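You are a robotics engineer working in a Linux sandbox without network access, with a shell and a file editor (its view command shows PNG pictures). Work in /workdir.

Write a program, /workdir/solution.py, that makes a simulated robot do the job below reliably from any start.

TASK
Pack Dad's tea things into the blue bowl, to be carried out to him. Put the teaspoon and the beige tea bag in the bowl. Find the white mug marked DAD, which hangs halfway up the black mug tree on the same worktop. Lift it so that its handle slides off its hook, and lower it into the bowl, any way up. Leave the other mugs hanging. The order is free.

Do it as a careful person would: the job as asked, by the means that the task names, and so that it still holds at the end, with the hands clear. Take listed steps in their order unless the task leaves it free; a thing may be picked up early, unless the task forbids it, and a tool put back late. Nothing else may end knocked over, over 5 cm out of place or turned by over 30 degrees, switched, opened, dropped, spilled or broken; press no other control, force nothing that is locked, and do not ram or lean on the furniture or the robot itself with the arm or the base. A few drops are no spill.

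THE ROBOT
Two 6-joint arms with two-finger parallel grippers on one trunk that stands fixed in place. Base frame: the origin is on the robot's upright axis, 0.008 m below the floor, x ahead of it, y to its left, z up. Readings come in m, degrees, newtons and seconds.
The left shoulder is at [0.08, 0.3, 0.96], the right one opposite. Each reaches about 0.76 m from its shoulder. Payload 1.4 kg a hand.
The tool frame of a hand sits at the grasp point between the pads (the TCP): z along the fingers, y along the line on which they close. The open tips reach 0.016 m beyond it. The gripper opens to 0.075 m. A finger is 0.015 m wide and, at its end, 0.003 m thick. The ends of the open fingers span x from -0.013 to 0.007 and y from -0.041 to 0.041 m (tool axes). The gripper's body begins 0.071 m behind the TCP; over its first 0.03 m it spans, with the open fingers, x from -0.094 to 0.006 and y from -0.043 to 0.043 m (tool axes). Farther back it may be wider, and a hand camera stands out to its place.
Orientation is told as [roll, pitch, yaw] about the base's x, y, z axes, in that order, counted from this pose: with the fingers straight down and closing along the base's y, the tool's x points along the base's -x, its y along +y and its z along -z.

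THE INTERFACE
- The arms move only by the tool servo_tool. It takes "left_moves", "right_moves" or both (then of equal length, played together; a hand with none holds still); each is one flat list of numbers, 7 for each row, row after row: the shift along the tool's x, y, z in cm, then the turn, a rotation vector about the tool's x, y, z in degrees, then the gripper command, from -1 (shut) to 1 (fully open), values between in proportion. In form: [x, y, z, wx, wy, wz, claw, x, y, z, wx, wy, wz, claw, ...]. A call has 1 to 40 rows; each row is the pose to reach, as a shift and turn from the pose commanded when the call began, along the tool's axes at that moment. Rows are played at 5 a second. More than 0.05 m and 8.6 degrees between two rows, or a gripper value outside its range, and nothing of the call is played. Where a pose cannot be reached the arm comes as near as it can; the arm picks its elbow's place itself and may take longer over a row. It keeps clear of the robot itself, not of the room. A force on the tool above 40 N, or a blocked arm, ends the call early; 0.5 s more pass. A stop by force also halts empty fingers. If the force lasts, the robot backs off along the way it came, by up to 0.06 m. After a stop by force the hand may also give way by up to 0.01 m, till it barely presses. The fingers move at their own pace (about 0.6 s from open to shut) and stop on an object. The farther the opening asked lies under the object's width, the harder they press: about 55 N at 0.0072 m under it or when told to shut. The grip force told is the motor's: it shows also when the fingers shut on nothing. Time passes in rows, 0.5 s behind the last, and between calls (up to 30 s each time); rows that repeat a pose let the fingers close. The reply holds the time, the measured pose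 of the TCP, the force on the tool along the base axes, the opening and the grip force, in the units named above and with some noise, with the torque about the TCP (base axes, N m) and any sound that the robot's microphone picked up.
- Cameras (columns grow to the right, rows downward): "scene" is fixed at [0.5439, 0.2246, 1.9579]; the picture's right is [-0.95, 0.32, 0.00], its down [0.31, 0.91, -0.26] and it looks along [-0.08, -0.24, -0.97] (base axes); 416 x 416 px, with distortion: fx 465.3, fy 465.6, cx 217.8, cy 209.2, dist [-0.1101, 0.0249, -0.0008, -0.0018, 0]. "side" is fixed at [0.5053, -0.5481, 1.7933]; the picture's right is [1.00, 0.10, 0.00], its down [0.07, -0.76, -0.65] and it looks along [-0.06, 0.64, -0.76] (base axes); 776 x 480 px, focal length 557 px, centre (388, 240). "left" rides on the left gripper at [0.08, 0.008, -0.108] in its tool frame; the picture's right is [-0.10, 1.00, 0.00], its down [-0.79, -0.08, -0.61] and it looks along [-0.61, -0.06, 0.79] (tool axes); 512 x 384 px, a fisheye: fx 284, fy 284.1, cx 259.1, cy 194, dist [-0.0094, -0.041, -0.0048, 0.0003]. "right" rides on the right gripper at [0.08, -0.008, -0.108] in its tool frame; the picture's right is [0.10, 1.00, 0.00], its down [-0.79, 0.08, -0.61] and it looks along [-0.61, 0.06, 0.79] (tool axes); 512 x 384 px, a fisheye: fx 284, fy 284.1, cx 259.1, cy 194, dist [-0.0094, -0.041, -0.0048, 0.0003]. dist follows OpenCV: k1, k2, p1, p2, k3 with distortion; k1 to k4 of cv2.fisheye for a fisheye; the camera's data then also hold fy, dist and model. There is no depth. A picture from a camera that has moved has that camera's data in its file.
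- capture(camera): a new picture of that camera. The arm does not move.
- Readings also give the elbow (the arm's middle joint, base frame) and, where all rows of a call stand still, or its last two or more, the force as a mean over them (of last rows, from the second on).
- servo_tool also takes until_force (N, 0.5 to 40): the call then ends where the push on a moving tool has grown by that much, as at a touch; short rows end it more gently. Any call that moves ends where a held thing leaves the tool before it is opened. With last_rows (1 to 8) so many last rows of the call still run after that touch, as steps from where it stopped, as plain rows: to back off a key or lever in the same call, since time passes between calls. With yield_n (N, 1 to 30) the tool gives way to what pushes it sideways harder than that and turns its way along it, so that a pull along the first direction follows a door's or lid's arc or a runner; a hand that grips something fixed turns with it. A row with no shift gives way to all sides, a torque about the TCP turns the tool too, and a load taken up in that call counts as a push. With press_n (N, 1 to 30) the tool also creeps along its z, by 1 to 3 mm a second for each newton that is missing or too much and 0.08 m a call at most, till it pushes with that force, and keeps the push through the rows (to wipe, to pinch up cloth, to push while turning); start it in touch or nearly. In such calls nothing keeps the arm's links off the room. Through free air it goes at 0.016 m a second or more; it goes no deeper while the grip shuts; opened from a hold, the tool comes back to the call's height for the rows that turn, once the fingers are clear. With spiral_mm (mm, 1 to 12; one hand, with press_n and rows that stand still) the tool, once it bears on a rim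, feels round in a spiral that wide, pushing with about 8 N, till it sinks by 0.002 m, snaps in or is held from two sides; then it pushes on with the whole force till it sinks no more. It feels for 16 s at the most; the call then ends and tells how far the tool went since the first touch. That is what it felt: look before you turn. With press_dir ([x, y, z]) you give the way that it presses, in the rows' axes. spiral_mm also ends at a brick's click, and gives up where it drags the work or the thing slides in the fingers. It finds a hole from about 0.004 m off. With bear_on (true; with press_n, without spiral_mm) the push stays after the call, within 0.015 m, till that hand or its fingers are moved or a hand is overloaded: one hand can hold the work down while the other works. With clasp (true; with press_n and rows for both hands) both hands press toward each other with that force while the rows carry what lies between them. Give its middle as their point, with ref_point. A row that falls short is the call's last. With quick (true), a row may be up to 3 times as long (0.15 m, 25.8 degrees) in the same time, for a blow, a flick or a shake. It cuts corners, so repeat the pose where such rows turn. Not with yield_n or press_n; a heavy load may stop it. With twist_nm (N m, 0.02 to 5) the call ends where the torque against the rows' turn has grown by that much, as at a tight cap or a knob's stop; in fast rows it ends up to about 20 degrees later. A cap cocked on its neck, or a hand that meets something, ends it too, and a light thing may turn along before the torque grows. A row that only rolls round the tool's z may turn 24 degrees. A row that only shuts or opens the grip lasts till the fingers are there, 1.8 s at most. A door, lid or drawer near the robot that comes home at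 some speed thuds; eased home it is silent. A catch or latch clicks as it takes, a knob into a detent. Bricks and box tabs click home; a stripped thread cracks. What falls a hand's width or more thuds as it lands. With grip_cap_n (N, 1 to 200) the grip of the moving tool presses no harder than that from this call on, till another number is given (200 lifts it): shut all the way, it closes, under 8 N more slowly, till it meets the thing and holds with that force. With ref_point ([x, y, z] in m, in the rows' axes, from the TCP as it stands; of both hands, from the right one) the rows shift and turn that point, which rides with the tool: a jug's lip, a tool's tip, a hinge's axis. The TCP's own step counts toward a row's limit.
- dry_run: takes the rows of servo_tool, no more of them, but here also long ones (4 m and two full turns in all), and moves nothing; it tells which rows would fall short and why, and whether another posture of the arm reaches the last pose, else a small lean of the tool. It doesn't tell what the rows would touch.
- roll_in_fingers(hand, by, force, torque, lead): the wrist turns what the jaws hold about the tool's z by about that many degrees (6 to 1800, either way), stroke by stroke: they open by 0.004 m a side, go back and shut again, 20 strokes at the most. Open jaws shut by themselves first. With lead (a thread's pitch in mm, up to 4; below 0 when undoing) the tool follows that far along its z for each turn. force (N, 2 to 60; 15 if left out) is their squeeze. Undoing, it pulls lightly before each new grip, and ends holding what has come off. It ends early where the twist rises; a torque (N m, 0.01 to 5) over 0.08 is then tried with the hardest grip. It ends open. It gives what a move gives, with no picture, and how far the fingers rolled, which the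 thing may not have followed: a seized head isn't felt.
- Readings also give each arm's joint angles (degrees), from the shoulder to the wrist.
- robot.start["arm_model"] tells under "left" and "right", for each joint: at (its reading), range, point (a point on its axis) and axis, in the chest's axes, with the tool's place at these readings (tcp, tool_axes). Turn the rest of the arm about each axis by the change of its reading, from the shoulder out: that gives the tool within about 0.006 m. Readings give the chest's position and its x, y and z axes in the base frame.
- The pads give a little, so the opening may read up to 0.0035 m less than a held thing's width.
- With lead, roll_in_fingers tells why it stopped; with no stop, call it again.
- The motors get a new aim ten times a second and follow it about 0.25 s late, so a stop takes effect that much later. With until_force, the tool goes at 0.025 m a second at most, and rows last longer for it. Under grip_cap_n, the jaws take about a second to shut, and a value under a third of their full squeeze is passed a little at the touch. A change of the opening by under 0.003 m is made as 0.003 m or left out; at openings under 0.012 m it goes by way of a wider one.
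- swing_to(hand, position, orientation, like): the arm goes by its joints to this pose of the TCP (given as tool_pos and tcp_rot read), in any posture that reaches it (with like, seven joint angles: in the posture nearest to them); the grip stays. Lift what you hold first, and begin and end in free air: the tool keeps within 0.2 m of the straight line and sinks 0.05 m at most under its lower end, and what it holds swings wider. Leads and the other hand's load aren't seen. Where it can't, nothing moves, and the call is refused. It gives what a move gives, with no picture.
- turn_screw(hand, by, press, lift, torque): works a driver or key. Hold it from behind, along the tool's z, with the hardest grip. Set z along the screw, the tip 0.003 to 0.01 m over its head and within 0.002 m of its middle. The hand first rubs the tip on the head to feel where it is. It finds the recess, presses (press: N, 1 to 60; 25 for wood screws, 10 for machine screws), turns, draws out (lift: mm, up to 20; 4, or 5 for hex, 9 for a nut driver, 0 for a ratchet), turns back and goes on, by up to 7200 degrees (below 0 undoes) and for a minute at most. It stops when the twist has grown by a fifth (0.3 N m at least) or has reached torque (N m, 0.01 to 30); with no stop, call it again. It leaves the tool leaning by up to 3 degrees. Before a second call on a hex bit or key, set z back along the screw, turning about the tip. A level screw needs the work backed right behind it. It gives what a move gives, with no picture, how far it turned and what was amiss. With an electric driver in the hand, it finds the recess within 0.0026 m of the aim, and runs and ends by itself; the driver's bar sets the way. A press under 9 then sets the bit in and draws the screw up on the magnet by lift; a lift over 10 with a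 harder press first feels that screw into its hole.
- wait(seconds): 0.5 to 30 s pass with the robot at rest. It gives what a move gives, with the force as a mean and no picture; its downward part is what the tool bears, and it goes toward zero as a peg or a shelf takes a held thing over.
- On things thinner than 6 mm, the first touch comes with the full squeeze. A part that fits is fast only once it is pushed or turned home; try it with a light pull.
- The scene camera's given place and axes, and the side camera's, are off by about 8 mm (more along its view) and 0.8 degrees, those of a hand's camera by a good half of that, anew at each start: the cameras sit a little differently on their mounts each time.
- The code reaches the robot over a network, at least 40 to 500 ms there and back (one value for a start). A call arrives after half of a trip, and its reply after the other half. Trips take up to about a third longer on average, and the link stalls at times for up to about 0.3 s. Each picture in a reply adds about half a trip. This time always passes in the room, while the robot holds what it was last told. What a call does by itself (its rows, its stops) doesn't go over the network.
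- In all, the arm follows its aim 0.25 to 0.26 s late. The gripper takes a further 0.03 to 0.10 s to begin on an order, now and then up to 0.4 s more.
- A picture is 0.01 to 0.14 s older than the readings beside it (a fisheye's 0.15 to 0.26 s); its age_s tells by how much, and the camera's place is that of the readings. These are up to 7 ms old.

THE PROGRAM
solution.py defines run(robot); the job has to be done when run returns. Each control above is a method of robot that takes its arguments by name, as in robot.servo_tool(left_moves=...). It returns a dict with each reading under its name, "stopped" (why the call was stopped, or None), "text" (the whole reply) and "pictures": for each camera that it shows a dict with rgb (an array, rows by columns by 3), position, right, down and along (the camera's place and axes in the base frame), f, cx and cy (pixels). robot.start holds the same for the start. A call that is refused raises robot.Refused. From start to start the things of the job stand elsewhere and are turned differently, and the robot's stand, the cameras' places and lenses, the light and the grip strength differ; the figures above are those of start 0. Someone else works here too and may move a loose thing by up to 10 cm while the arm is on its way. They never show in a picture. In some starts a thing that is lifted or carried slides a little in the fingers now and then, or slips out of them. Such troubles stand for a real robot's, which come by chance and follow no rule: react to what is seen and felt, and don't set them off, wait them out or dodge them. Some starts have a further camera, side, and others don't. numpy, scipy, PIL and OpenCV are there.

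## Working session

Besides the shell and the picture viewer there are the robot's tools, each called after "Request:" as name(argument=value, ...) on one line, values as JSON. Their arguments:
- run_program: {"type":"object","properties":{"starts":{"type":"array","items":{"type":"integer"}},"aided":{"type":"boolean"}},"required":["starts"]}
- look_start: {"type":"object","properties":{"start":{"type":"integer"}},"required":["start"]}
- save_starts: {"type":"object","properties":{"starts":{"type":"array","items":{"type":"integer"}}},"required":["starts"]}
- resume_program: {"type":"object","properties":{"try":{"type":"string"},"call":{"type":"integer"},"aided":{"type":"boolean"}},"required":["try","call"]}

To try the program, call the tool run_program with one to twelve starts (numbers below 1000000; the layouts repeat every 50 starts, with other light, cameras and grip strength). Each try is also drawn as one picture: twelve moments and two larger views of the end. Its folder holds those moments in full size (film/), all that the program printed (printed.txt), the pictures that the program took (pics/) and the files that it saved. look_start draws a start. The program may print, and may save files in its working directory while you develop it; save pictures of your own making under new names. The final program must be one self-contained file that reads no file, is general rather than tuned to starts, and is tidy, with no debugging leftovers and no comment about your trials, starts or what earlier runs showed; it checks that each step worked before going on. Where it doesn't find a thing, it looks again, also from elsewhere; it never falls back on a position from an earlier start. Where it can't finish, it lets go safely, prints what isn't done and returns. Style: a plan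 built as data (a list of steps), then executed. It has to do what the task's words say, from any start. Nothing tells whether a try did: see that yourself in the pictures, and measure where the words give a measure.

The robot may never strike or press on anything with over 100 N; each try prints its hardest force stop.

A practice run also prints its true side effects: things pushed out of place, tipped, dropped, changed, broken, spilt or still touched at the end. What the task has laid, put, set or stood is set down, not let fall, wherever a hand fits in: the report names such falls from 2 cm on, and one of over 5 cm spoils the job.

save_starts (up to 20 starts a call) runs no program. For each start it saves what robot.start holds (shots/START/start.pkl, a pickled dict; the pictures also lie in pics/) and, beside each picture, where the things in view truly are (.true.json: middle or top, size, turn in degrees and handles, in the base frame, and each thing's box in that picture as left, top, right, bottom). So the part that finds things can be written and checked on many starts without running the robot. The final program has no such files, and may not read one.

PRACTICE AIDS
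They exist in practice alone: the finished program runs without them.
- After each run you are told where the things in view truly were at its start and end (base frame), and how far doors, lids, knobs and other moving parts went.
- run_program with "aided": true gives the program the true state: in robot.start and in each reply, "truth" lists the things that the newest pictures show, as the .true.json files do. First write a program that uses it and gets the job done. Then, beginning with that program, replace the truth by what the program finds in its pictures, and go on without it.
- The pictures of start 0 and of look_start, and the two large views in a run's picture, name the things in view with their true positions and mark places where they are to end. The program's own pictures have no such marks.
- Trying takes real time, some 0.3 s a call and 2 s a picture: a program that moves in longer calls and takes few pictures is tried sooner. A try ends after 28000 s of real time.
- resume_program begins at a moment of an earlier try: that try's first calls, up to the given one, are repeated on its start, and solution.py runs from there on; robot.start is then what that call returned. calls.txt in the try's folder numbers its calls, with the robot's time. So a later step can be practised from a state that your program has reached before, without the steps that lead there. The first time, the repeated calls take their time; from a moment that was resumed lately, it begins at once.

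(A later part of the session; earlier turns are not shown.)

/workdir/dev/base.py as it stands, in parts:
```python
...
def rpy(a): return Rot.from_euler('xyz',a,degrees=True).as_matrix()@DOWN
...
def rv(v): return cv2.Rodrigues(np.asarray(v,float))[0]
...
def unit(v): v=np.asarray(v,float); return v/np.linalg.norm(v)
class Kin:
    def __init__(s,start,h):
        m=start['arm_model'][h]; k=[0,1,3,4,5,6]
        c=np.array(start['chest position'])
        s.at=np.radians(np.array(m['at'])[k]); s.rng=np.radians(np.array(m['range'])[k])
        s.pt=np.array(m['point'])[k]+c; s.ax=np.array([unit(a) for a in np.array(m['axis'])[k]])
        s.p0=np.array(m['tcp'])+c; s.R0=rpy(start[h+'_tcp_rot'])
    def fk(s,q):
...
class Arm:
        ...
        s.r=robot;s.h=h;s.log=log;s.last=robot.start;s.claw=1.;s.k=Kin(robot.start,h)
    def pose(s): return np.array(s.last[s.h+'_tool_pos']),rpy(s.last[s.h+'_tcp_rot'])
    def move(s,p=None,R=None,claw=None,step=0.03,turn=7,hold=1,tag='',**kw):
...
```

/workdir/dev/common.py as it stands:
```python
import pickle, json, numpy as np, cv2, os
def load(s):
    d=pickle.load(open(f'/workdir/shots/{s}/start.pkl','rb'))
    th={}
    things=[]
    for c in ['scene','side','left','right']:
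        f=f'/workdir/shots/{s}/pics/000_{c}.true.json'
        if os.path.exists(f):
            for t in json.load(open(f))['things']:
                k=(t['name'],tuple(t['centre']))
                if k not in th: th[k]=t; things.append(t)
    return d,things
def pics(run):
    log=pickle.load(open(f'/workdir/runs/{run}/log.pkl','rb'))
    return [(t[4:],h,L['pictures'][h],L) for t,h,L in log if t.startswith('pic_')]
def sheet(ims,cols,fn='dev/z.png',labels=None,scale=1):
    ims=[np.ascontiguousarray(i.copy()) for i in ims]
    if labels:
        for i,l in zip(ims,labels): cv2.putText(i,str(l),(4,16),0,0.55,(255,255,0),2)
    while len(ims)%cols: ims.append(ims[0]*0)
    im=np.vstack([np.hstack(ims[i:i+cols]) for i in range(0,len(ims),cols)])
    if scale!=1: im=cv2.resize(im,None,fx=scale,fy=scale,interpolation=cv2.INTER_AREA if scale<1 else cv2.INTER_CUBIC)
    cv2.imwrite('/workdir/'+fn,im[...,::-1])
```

View /workdir/dev/z.png

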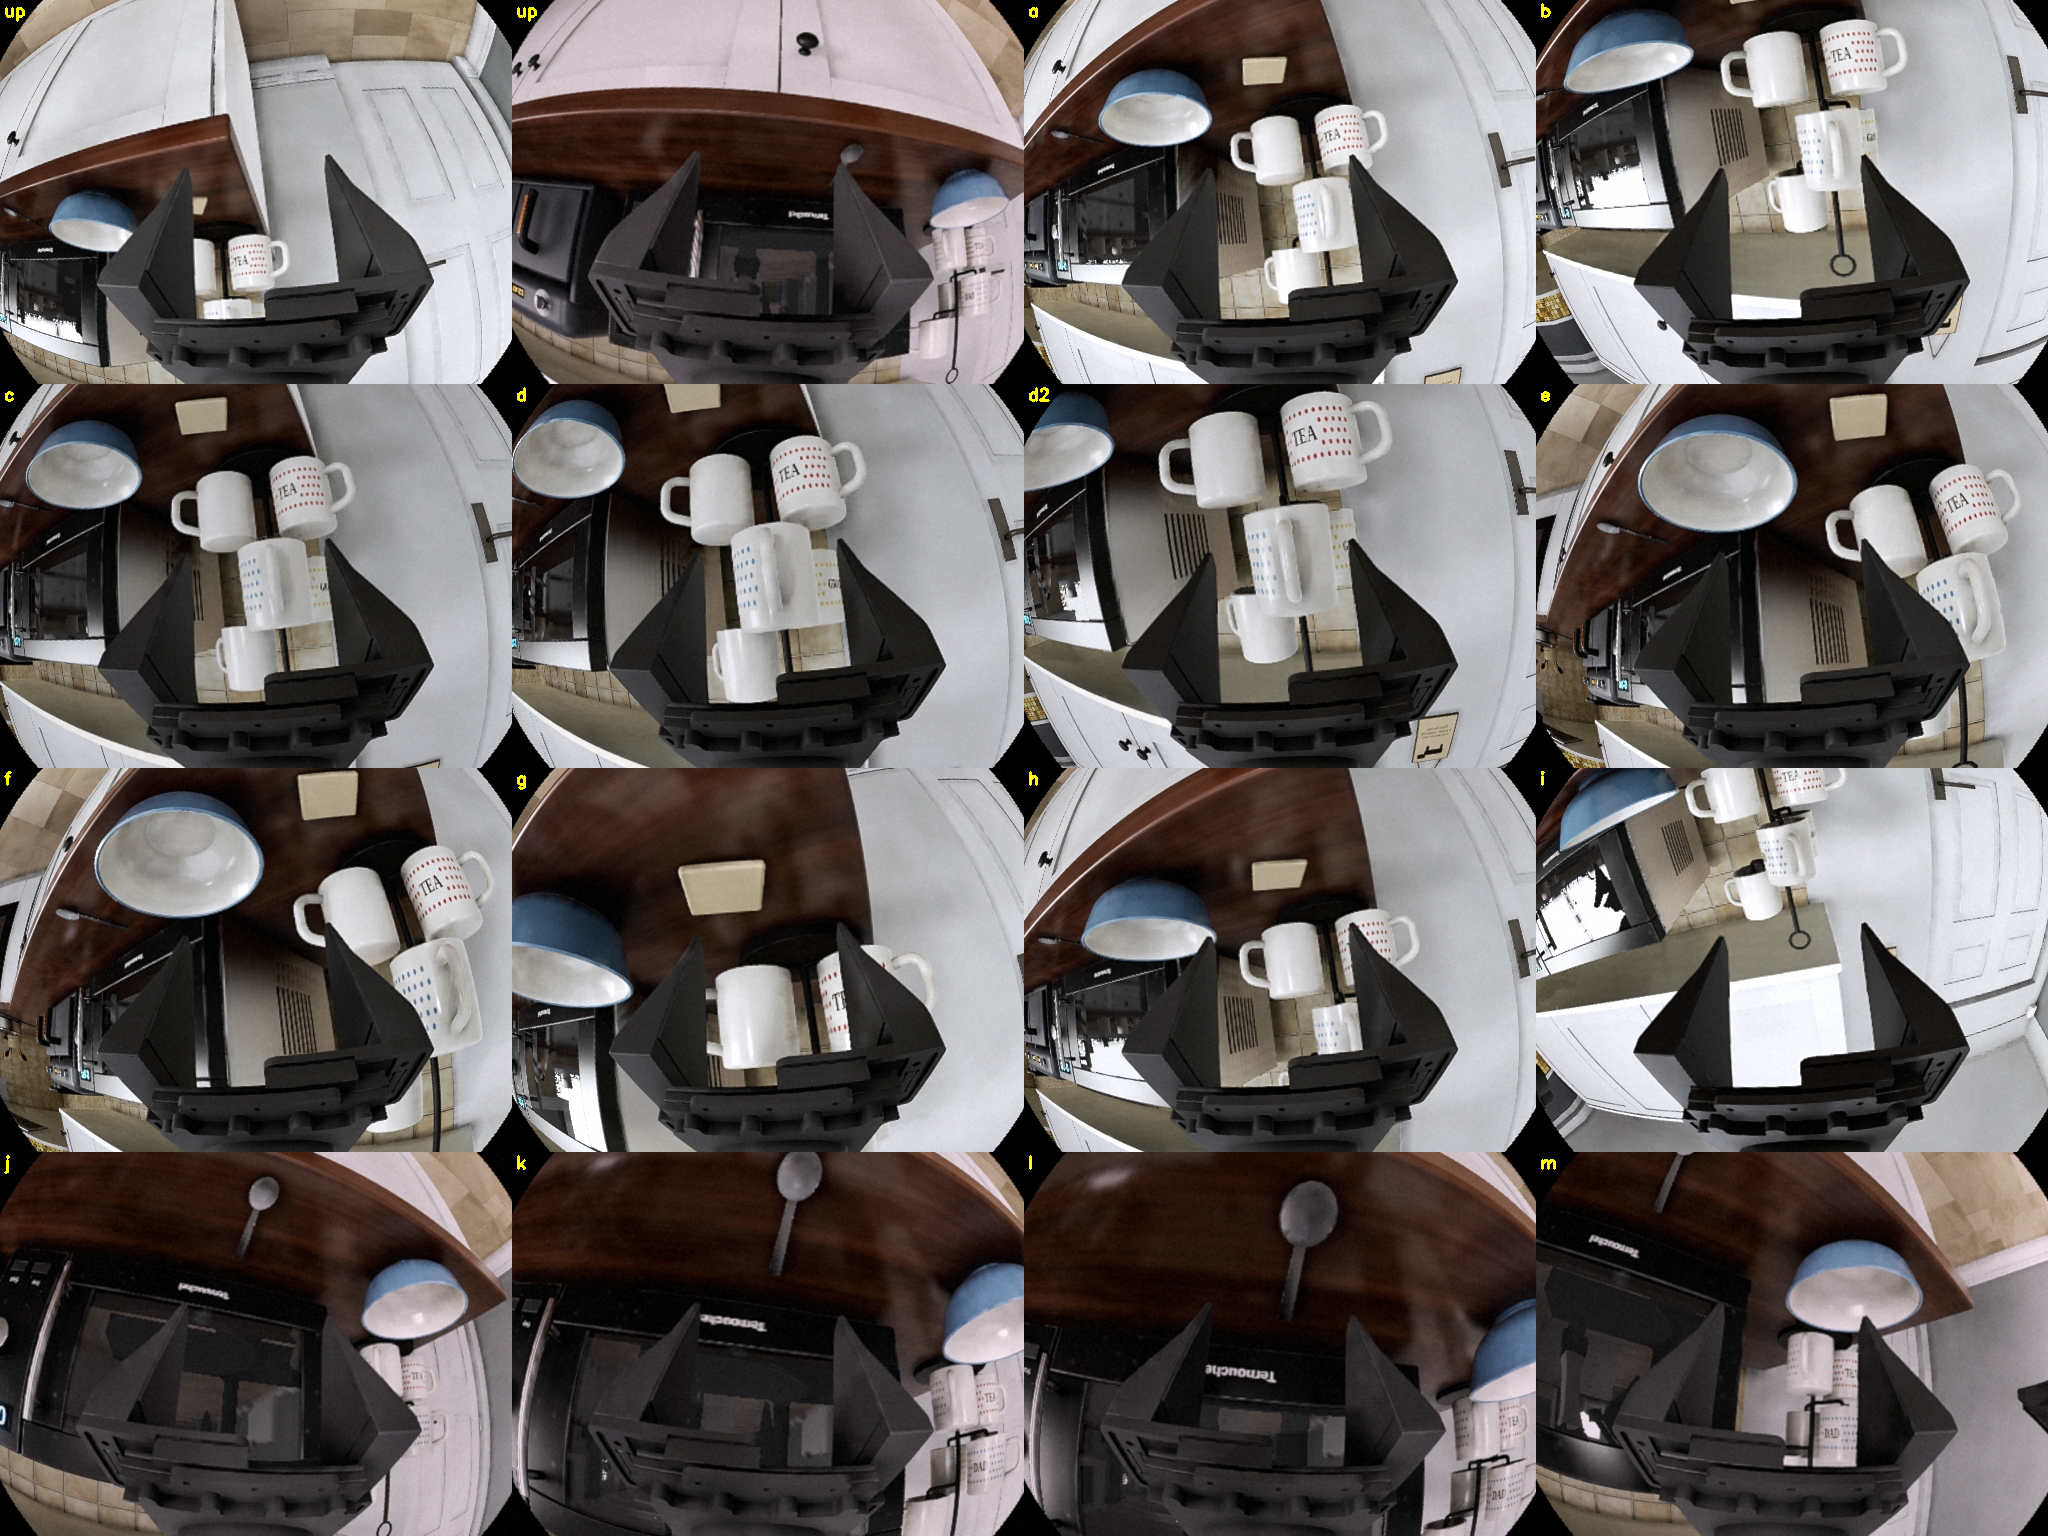

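View /workdir/dev/z2.png

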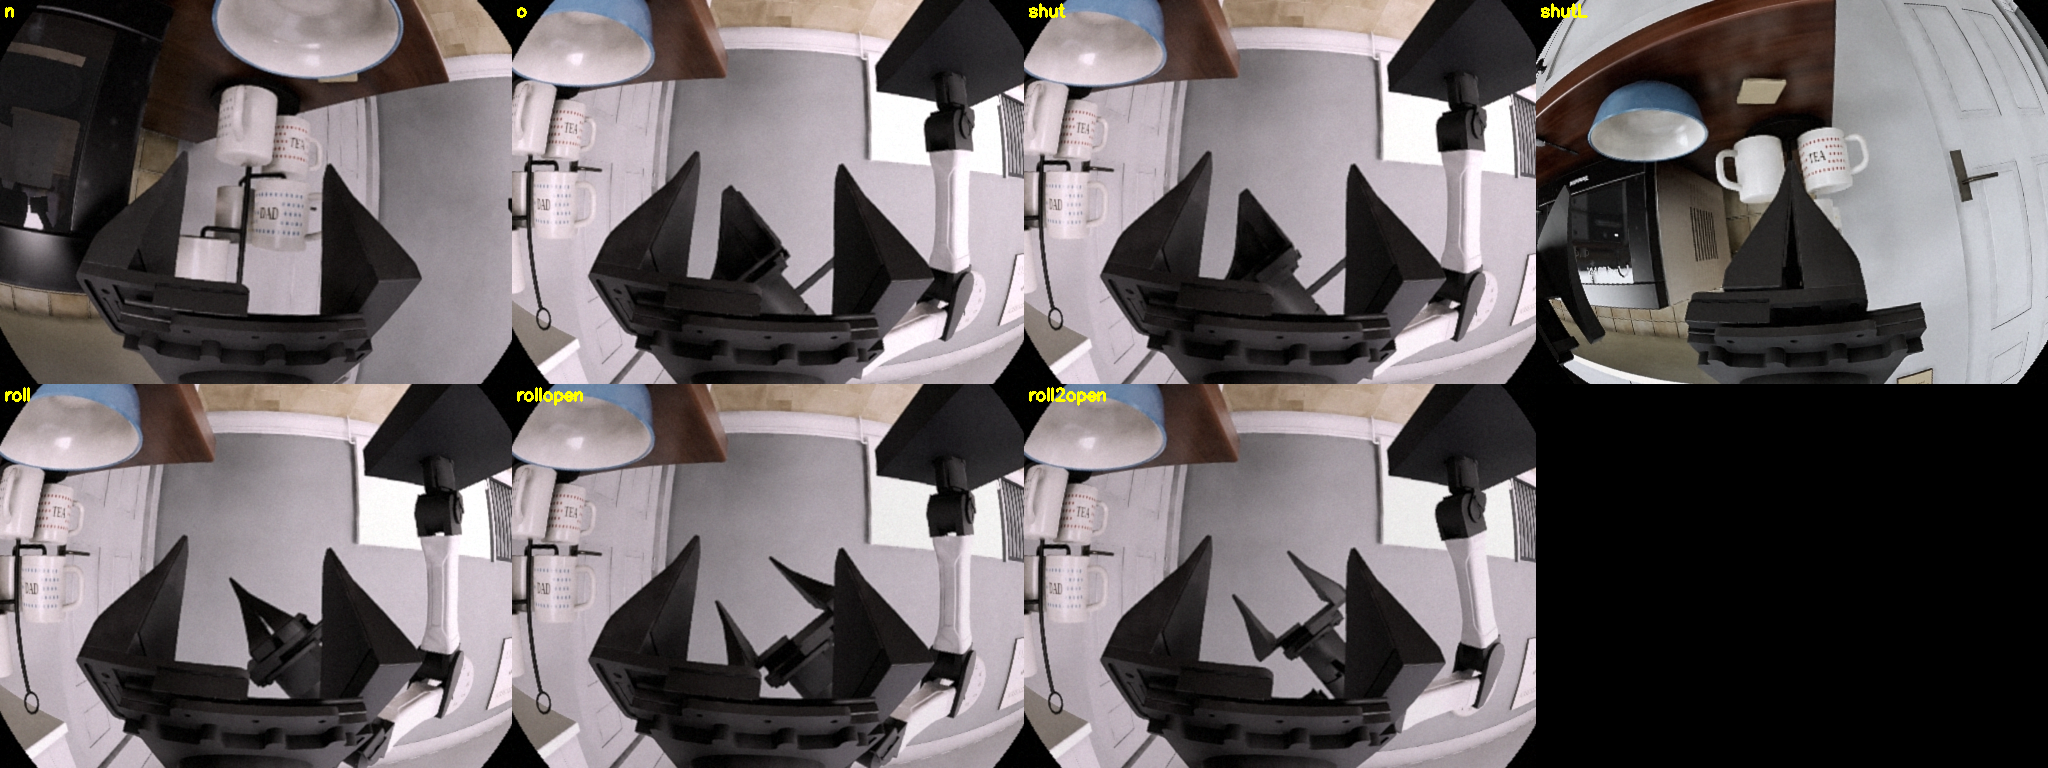

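```bash
cd /workdir; python3 - <<'E'
import sys; sys.path.insert(0,'dev')
from common import *
P={p[0]:p for p in pics('006_start0')}
def crop(n,cx,cy,h=70,z=4.5,g=1):
    im=cv2.copyMakeBorder(P[n][2]['rgb'],200,200,200,200,0)[cy+200-h:cy+200+h,cx+200-h:cx+200+h]
    im=(255*(im/255.)**g).astype('uint8')
    return cv2.resize(im,(600,600),interpolation=cv2.INTER_CUBIC)
sheet([crop('d2',270,170,80),crop('d2',320,60,80),crop('f',180,90,95),crop('o',50,195,60),crop('l',280,100,85,g=0.6),crop('g',210,120,60)],3)
E
```

```text
(no output)
```

View /workdir/dev/z.png

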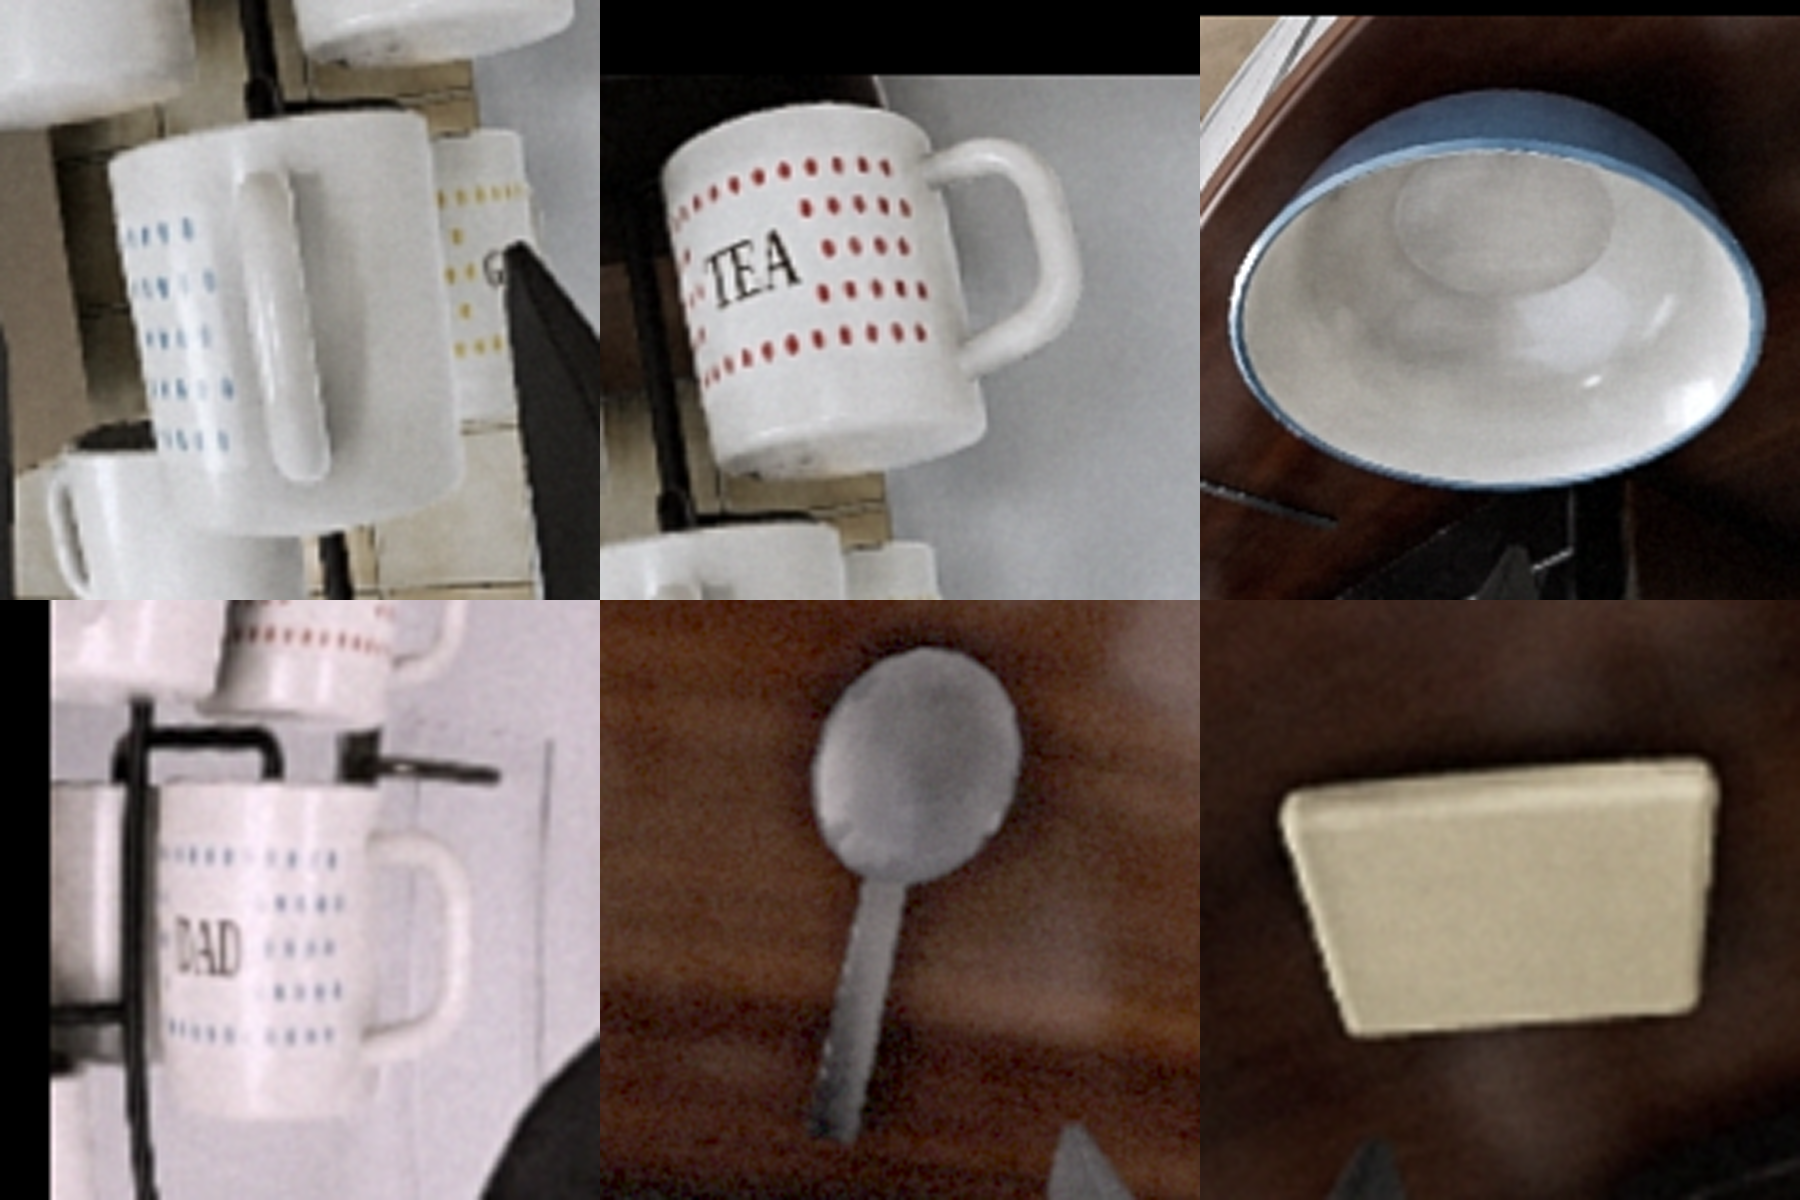

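```bash
cd /workdir; cat > dev/vis0.py <<'E'
import numpy as np, cv2
from base import *
class View:
    def __init__(s,pic):
        s.rgb=pic['rgb']; s.img=cv2.GaussianBlur(s.rgb.astype(np.float32),(0,0),0.7)
        s.pos=np.array(pic['position'],float)
        U,_,V=np.linalg.svd(np.array([pic['right'],pic['down'],pic['along']],float).T); s.R=U@V
        s.pos0,s.R0=s.pos.copy(),s.R.copy()
        s.f=np.array([pic['f'],pic.get('fy',pic['f'])]); s.c=np.array([pic['cx'],pic['cy']])
        s.k=np.array(pic.get('dist',np.zeros(5)),float); s.fish=pic.get('model')=='fisheye'
        s.mask=np.ones(s.rgb.shape[:2],np.uint8)
    def lens(s,C):
        x,y,z=C[...,0],C[...,1],C[...,2]; k=s.k
        if s.fish:
            r=np.hypot(x,y)+1e-12; t=np.minimum(np.arctan2(r,z),1.3); t2=t*t
            g=t*(1+t2*(k[0]+t2*(k[1]+t2*(k[2]+t2*k[3]))))/r; u,v=x*g,y*g
        else:
            z=np.maximum(z,1e-3); x,y=np.clip(x/z,-1.2,1.2),np.clip(y/z,-1.2,1.2); r2=x*x+y*y; g=1+r2*(k[0]+r2*(k[1]+r2*k[4]))
            u=x*g+2*k[2]*x*y+k[3]*(r2+2*x*x); v=y*g+k[2]*(r2+2*y*y)+2*k[3]*x*y
        return np.stack([u,v],-1)*s.f+s.c
    def project(s,P): return s.lens((np.asarray(P)-s.pos)@s.R)
    def rays(s,uv):
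        uv=np.asarray(uv,float).reshape(-1,1,2); K=np.array([[s.f[0],0,s.c[0]],[0,s.f[1],s.c[1]],[0,0,1]])
        xy=(cv2.fisheye.undistortPoints(uv,K,s.k) if s.fish else cv2.undistortPoints(uv,K,s.k))[:,0]
        d=np.c_[xy,np.ones(len(xy))]; return (d/np.linalg.norm(d,axis=1)[:,None])@s.R.T
    def on_plane(s,uv,z):
        d=s.rays(uv); return s.pos+d*((z-s.pos[2])/d[:,2])[:,None]
def lathe(prof,n=48):
    a=np.arange(n)*2*np.pi/n
    return np.concatenate([np.c_[r*np.cos(a),r*np.sin(a),np.full(n,z)] for r,z in prof])
def hull(V,eye):
    d=V-eye; w=unit(d.mean(0)); u=unit(np.cross(w,[0.3,0.5,0.81])); v=np.cross(w,u)
    g=np.c_[d@u,d@v]/np.maximum(d@w,1e-3)[:,None]
    return V[cv2.convexHull(g.astype(np.float32)*1000,returnPoints=False)[:,0]]
def resample(L,step):
    L=np.vstack([L,L[:1]]); s=np.r_[0,np.cumsum(np.linalg.norm(np.diff(L,axis=0),axis=1))]
    t=np.arange(0,s[-1],step)
    return np.stack([np.interp(t,s,L[:,i]) for i in range(3)],1)
def Rz(a): return rv([0,0,a])
E
cat > dev/t1.py <<'E'
import sys; sys.path.insert(0,'dev')
from common import *; from vis0 import *
P=pics('006_start0'); T=P[3][3]['truth']
def mugpose(t):
    a=np.radians(t['yaw']); c=np.array(t['centre']); return Rz(a), c-Rz(a)@[0.0195,0,0.046]
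MUG=lathe([(0.039,0),(0.039,0.088),(0.035,0.092)])
BOWL=lathe([(0.03,0),(0.05,0.015),(0.065,0.035),(0.074,0.061)])
BAG=np.array([[x,y,z] for x in(-.0275,.0275) for y in(-.0275,.0275) for z in(0,.007)])
def parts():
    out=[]
    for t in T:
        if t['name']=='mug': R,p=mugpose(t); out.append(MUG@R.T+p)
        if t['name']=='cereal bowl': out.append(BOWL+[*t['centre'][:2],0.917])
        if t['name']=='tea bag': out.append(BAG@Rz(np.radians(t['yaw'])).T+[*t['centre'][:2],0.917])
    return out
if __name__=='__main__':
  ims=[]
  for n,h,pic,L in P:
    if n not in('a','d2','f','g','m','n'): continue
    v=View(pic); im=v.rgb.copy()
    for V in parts():
        uv=v.project(resample(hull(V,v.pos),0.003))
        for q in uv: cv2.circle(im,tuple(int(round(x)) for x in q),0,(255,0,0),-1)
    ims.append(im)
  sheet(ims,3)
E
python3 dev/t1.py
```

```text
(no output)
```

View /workdir/dev/z.png

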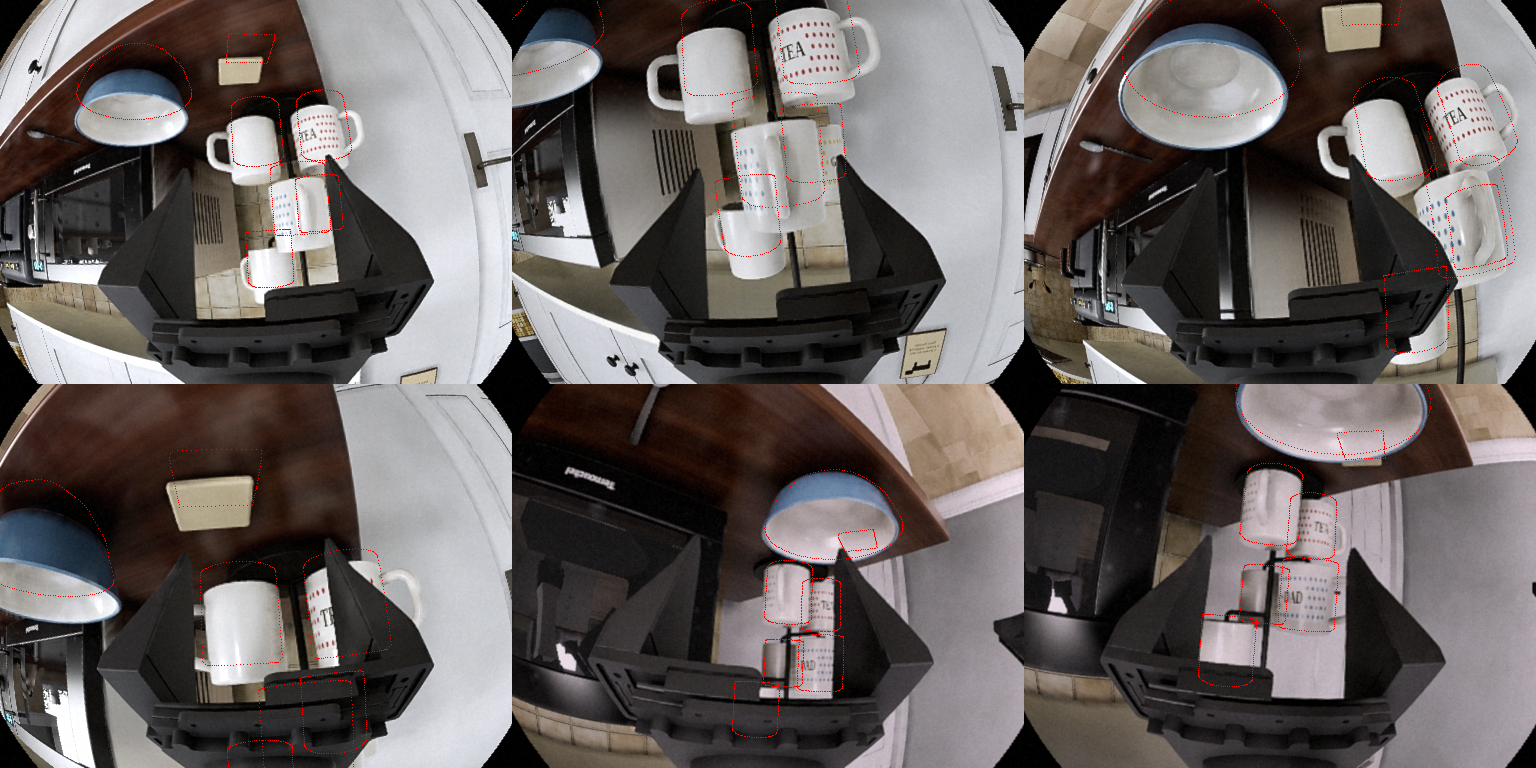

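```bash
cd /workdir; cat > dev/t2.py <<'E'
import sys; sys.path.insert(0,'dev')
from common import *; from vis0 import *
np.set_printoptions(precision=4,suppress=True,linewidth=200)
ims=[]
for h in ['left','right']:
    for s in [0,1,50]:
        d,_=load(s); v=View(d['pictures'][h]); R=rpy(d[h+'_tcp_rot']); p=np.array(d[h+'_tool_pos'])
        print(h,s,R.T@(v.pos-p),(R.T@v.R).T.ravel())
    A=np.array([load(s)[0]['pictures'][h]['rgb'].mean(2) for s in range(50)])
    dark=(A<0.5*np.median(A[:,100:300,150:350],axis=(1,2))[:,None,None])
    ims.append(np.repeat((dark.mean(0)*255).astype('uint8')[...,None],3,2))
P={p[0]:p for p in pics('006_start0')}
g=lambda im:(255*(im/255.)**0.5).astype('uint8')
ims+= [g(load(0)[0]['pictures']['left']['rgb']),g(P['shutL'][2]['rgb'])]
sheet(ims,2,scale=1.8)
E
python3 dev/t2.py
```

```text
left 0 [ 0.0786  0.0078 -0.1084] [-0.0996  0.995  -0.0015 -0.7862 -0.0796 -0.6128 -0.6098 -0.0599  0.7903]
left 1 [ 0.0785  0.0076 -0.1083] [-0.0967  0.9953  0.0005 -0.7862 -0.0761 -0.6133 -0.6103 -0.0597  0.7899]
left 50 [ 0.0786  0.0077 -0.1088] [-0.0975  0.9952  0.0018 -0.7879 -0.0762 -0.611  -0.608  -0.061   0.7916]
right 0 [ 0.0803 -0.0084 -0.1081] [ 0.0967  0.9953 -0.0011 -0.7862  0.0757 -0.6133 -0.6103  0.0602  0.7898]
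right 1 [ 0.0803 -0.0083 -0.1082] [ 0.0983  0.9952  0.0019 -0.7859  0.0788 -0.6133 -0.6105  0.0589  0.7899]
right 50 [ 0.0806 -0.0079 -0.1082] [ 0.0976  0.9952  0.0008 -0.7882  0.0778 -0.6105 -0.6076  0.0589  0.792 ]
```

View /workdir/dev/z.png

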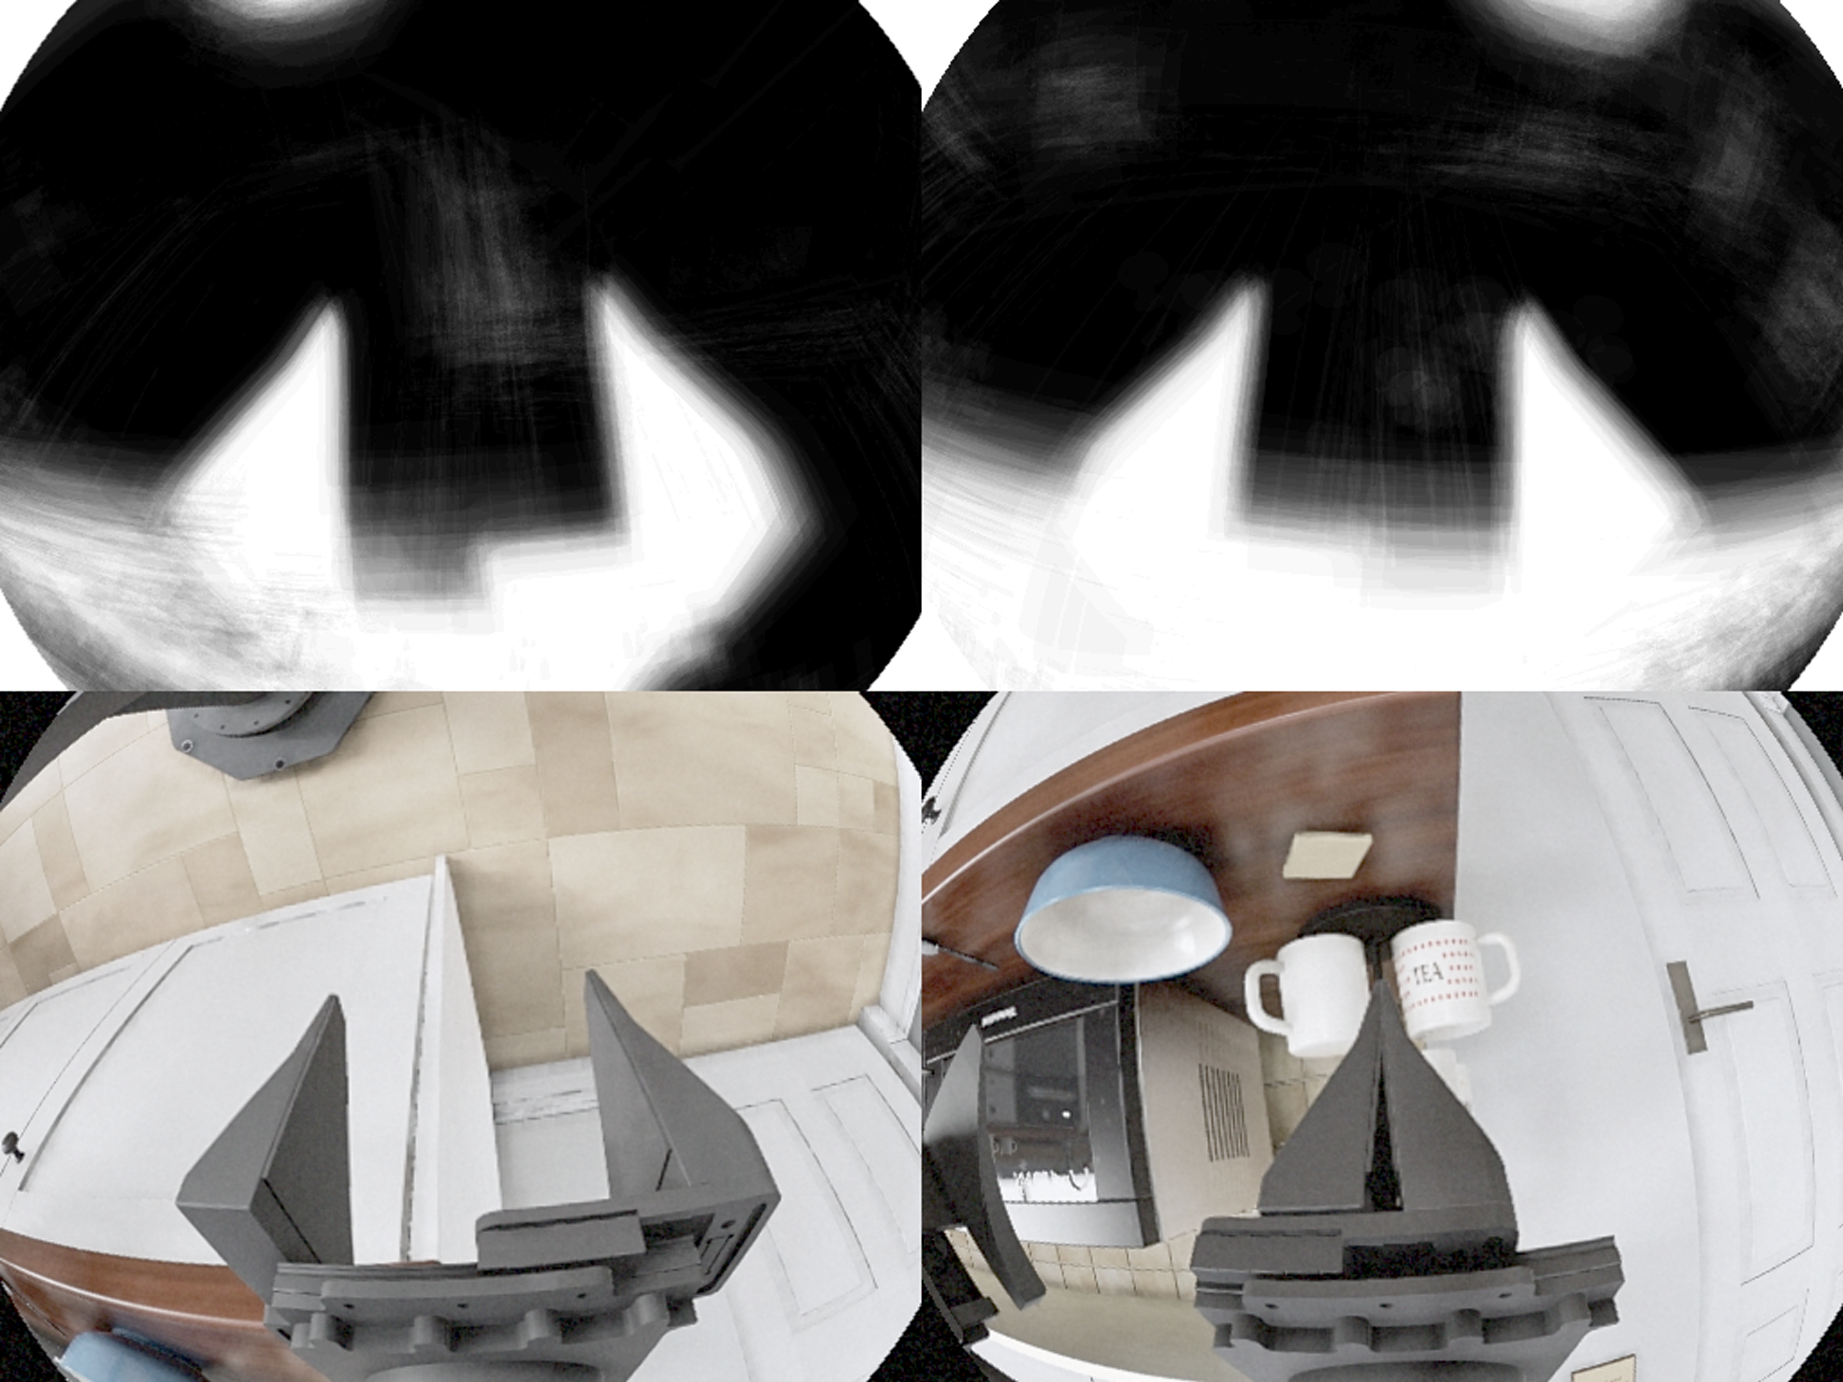

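```bash
cd /workdir; cat >> dev/vis0.py <<'E'
def sample(img,uv):
    sh=uv.shape[:-1]; m=uv.reshape(sh[0],-1,2).astype(np.float32)
    return cv2.remap(img,m[...,0],m[...,1],cv2.INTER_LINEAR,borderMode=cv2.BORDER_REPLICATE).reshape(sh+img.shape[2:])
def normals(v,P,T):
    uv=v.project(P); t=v.project(P+1e-4*T)-uv; t/=np.linalg.norm(t,axis=1)[:,None]+1e-12
    return uv,np.c_[t[:,1],-t[:,0]]
def seek(v,uv,n,col,rng,floor=3.):
    o=np.arange(-rng-1,rng+1.01,0.5); t=np.c_[-n[:,1],n[:,0]]
    S=sum(sample(v.img,uv[:,None]+o[None,:,None]*n[:,None]+k*t[:,None]) for k in(-1,0,1))/3@np.array(col,float)
    g=S[:,:-2]-S[:,2:]; o=o[1:-1]
    pk=(g[:,1:-1]>=g[:,:-2])&(g[:,1:-1]>g[:,2:])&(g[:,1:-1]>floor)
    sc=np.where(pk,np.sqrt(np.abs(g[:,1:-1]))*np.exp(-0.5*(o[1:-1]/(0.7*rng))**2),0)
    j=sc.argmax(1)+1; i=np.arange(len(uv)); a,b,c=g[i,j-1],g[i,j],g[i,j+1]
    ok=sc.max(1)>0
    return o[j]+0.25*(a-c)/np.minimum(a-2*b+c,-1e-6)*ok,np.where(ok,b,0)
def tangents(P): 
    T=np.roll(P,-1,0)-np.roll(P,1,0); return T/(np.linalg.norm(T,axis=1)[:,None]+1e-12)
E
cat > dev/t3.py <<'E'
import sys; sys.path.insert(0,'dev')
from common import *; from vis0 import *
from scipy.optimize import least_squares
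np.set_printoptions(precision=4,suppress=True,linewidth=200)
P={p[0]:p for p in pics('006_start0')}
def toolview(pic,rd,h):
    v=View(pic); R=rpy(rd[h+'_tcp_rot']); p=np.array(rd[h+'_tool_pos']); v.pos=R.T@(v.pos-p); v.R=R.T@v.R; return v
for n in ['a','f','shutL','k','n']:
    v=toolview(P[n][2],P[n][3]['reading'],P[n][1]); print(n,v.pos,v.R.T.ravel())
v=toolview(P['a'][2],P['a'][3]['reading'],'left')
C={'tip':[(185.5,168.3),(328.3,155),(255,161),(256.5,161)],'base':[(98.3,283.3),(433.3,280.5),(188,289),(328.5,286)],'knee':[(105.5,267),(419,245.5),(192.4,265),(323,257)]}
for k,uv in C.items():
    f=lambda x:(v.project(np.array([[x[0],x[3]-x[1]-.0375,x[2]],[x[0],x[3]+x[1]+.0375,x[2]],[x[0],x[3]-x[1],x[2]],[x[0],x[3]+x[1],x[2]]]))-uv).ravel()
    r=least_squares(f,[0,0.01,0,0]); print(k,r.x,r.fun)
for uv,y in [((196,317),-.0375),((338,281.6),.0375),((191.5,185),-.0375),((326,172),.0375)]:
    d=v.rays([uv])[0]; print(v.pos+d*(y-v.pos[1])/d[1])
E
python3 dev/t3.py
```

```text
a [ 0.0788  0.0078 -0.1086] [-0.1005  0.9949  0.0006 -0.7868 -0.0791 -0.6122 -0.609  -0.062   0.7907]
f [ 0.0786  0.0079 -0.1086] [-0.0996  0.995   0.0002 -0.7867 -0.0786 -0.6123 -0.6092 -0.0611  0.7906]
shutL [ 0.0788  0.0078 -0.1084] [-0.0998  0.995   0.0003 -0.7863 -0.0787 -0.6128 -0.6097 -0.0614  0.7903]
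k [ 0.0806 -0.008  -0.1083] [ 0.095   0.9955 -0.0002 -0.7868  0.075  -0.6126 -0.6098  0.0583  0.7904]
n [ 0.0804 -0.0084 -0.1082] [ 0.0956  0.9954  0.0009 -0.7864  0.0761 -0.6131 -0.6103  0.058   0.79  ]
tip [ 0.0036  0.0004  0.0171 -0.0016] [-0.0196 -0.4712  0.0585  0.4475 -0.022   0.07   -0.0333 -0.0595]
base [ 0.0027  0.0227 -0.06   -0.0006] [ -0.6319   5.6239  -2.4127 -10.672   -0.0147   4.8101   0.0893   0.5566]
knee [ 0.0027  0.0228 -0.0481 -0.0009] [ 0.5888 -1.8446  0.3839 -0.3421 -0.3474  0.8989 -0.239   1.0064]
[-0.0483 -0.0375 -0.042 ]
[-0.0501  0.0375 -0.0238]
[-0.0053 -0.0375  0.0134]
[-0.0134  0.0375  0.027 ]
```

```bash
cd /workdir; cat > dev/t4.py <<'E'
import sys; sys.path.insert(0,'dev')
from common import *; from vis0 import *
from scipy.optimize import least_squares
from scipy.sparse import lil_matrix
np.set_printoptions(precision=4,suppress=True,linewidth=200)
def toolview(pic,rd,h):
    v=View(pic); R=rpy(rd[h+'_tcp_rot']); p=np.array(rd[h+'_tool_pos']); v.pos0=v.pos=R.T@(v.pos-p); v.R0=v.R=R.T@v.R; return v
V=[toolview(load(s)[0]['pictures'][h],load(s)[0],h) for s in range(50) for h in('left','right')]
ZO=[-0.045,-0.035,-0.02,0,0.016]; ZB=[0.016,0.012,0,-0.012,-0.024]
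sh0=np.array([0.022,0.017,0.01,0.005,0.002, 0.0,-0.006,-0.016,-0.028,-0.04, 0.002])
def curve(sh,sg):
    L=np.array([[0.004,y,z] for y,z in zip(sh[:5],ZO)]+[[x,0,z] for x,z in zip(sh[5:10],ZB)]); L[4:6,2]=0.016+sh[10]*0
    out=[]
    for i,n in enumerate([4,6,8,7,1,2,5,4,4]):
        for t in (np.arange(n)+.5)/n: out.append(np.r_[L[i]*(1-t)+L[i+1]*t+[0,.0375,0],unit(L[i+1]-L[i])])
    out=np.array(out); out[:,[1,4]]*=sg; out[:,3:]*=-sg
    return out
def model(sh): return np.vstack([curve(sh,1),curve(sh,-1)])
def setv(v,x): v.pos=v.pos0+x[:3]; v.R=rv(x[3:])@v.R0
X=np.zeros((len(V),6)); sh=sh0.copy(); sig=np.r_[[.003]*3,[.006]*3]
for it,rng in enumerate([12,8,5,3,2,2]):
    M=model(sh); obs=[]
    for v,x in zip(V,X):
        setv(v,x); uv,n=normals(v,M[:,:3],M[:,3:]); d,g=seek(v,uv,n,[-1/3]*3,rng,8); obs.append((uv+d[:,None]*n,n,g>0))
    def res1(v,x,o,M): setv(v,x); r=((v.project(M[:,:3])-o[0])*o[1]).sum(1)*o[2]; s=max(.4,rng/4); return np.r_[np.sign(r)*np.sqrt(np.log1p((r/s)**2))*.7,x/sig]
    def f(p):
        M=model(p[:11]); return np.concatenate([res1(v,x,o,M) for v,x,o in zip(V,p[11:].reshape(-1,6),obs)]+[(p[:11]-sh0)/.01])
    m=len(M)+6; S=lil_matrix((m*len(V)+11,11+6*len(V))); S[:,:11]=1
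    for i in range(len(V)): S[i*m:(i+1)*m,11+6*i:17+6*i]=1
    r=least_squares(f,np.r_[sh,X.ravel()],jac_sparsity=S,x_scale='jac',max_nfev=8); sh=r.x[:11]; X=r.x[11:].reshape(-1,6)
    print(rng,r.cost,sh,np.mean([o[2].mean() for o in obs]))
print(X[::2].mean(0),X[1::2].mean(0),X.std(0),np.abs(X).max(0)); print(X[:2])
ims=[]
for v,x in list(zip(V,X))[:4]:
    setv(v,x); im=cv2.resize(v.rgb,None,fx=2,fy=2,interpolation=cv2.INTER_CUBIC)
    for q in v.project(model(sh)[:,:3]): cv2.circle(im,tuple(int(round(2*c+.5)) for c in q),1,(255,0,0),-1)
    ims.append(im[270:600,160:900])
sheet(ims,2)
E
time python3 dev/t4.py
```

```text
12 415.6490121680423 [ 0.0221  0.0181  0.0113  0.0058  0.0033  0.0011 -0.0074 -0.0183 -0.0255 -0.0325  0.002 ] 0.8968292682926828
8 348.7111224588974 [ 0.0219  0.0178  0.011   0.0056  0.0032  0.0031 -0.0079 -0.0185 -0.0262 -0.0339  0.002 ] 0.960731707317073
5 444.79961528896223 [ 0.0214  0.0173  0.0105  0.0052  0.0028  0.0022 -0.0086 -0.0192 -0.0269 -0.0347  0.002 ] 0.9626829268292683
3 661.2819760216071 [ 0.0208  0.0168  0.01    0.0048  0.0024  0.001  -0.0092 -0.0198 -0.0274 -0.0352  0.002 ] 0.96
2 951.7044772938877 [ 0.0204  0.0163  0.0097  0.0046  0.002  -0.0002 -0.0095 -0.0201 -0.0277 -0.0356  0.002 ] 0.9582926829268292
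2 955.4727240408243 [ 0.0202  0.0162  0.0095  0.0045  0.0019 -0.0005 -0.0095 -0.0201 -0.0278 -0.0356  0.002 ] 0.9573170731707318
[-0.0019  0.0006 -0.0001 -0.001   0.0003  0.0011] [-0.0034  0.0005  0.0003 -0.0018 -0.0007 -0.001 ] [0.0033 0.0027 0.0044 0.0039 0.0033 0.0026] [0.0109 0.0079 0.013  0.0108 0.0101 0.0077]
[[ 0.0025  0.0011 -0.0064 -0.0096 -0.0045  0.0056]
 [-0.0028  0.0017 -0.0068  0.0014  0.005  -0.004 ]]
real	0m8.386s
user	0m7.391s
sys	0m0.533s
```

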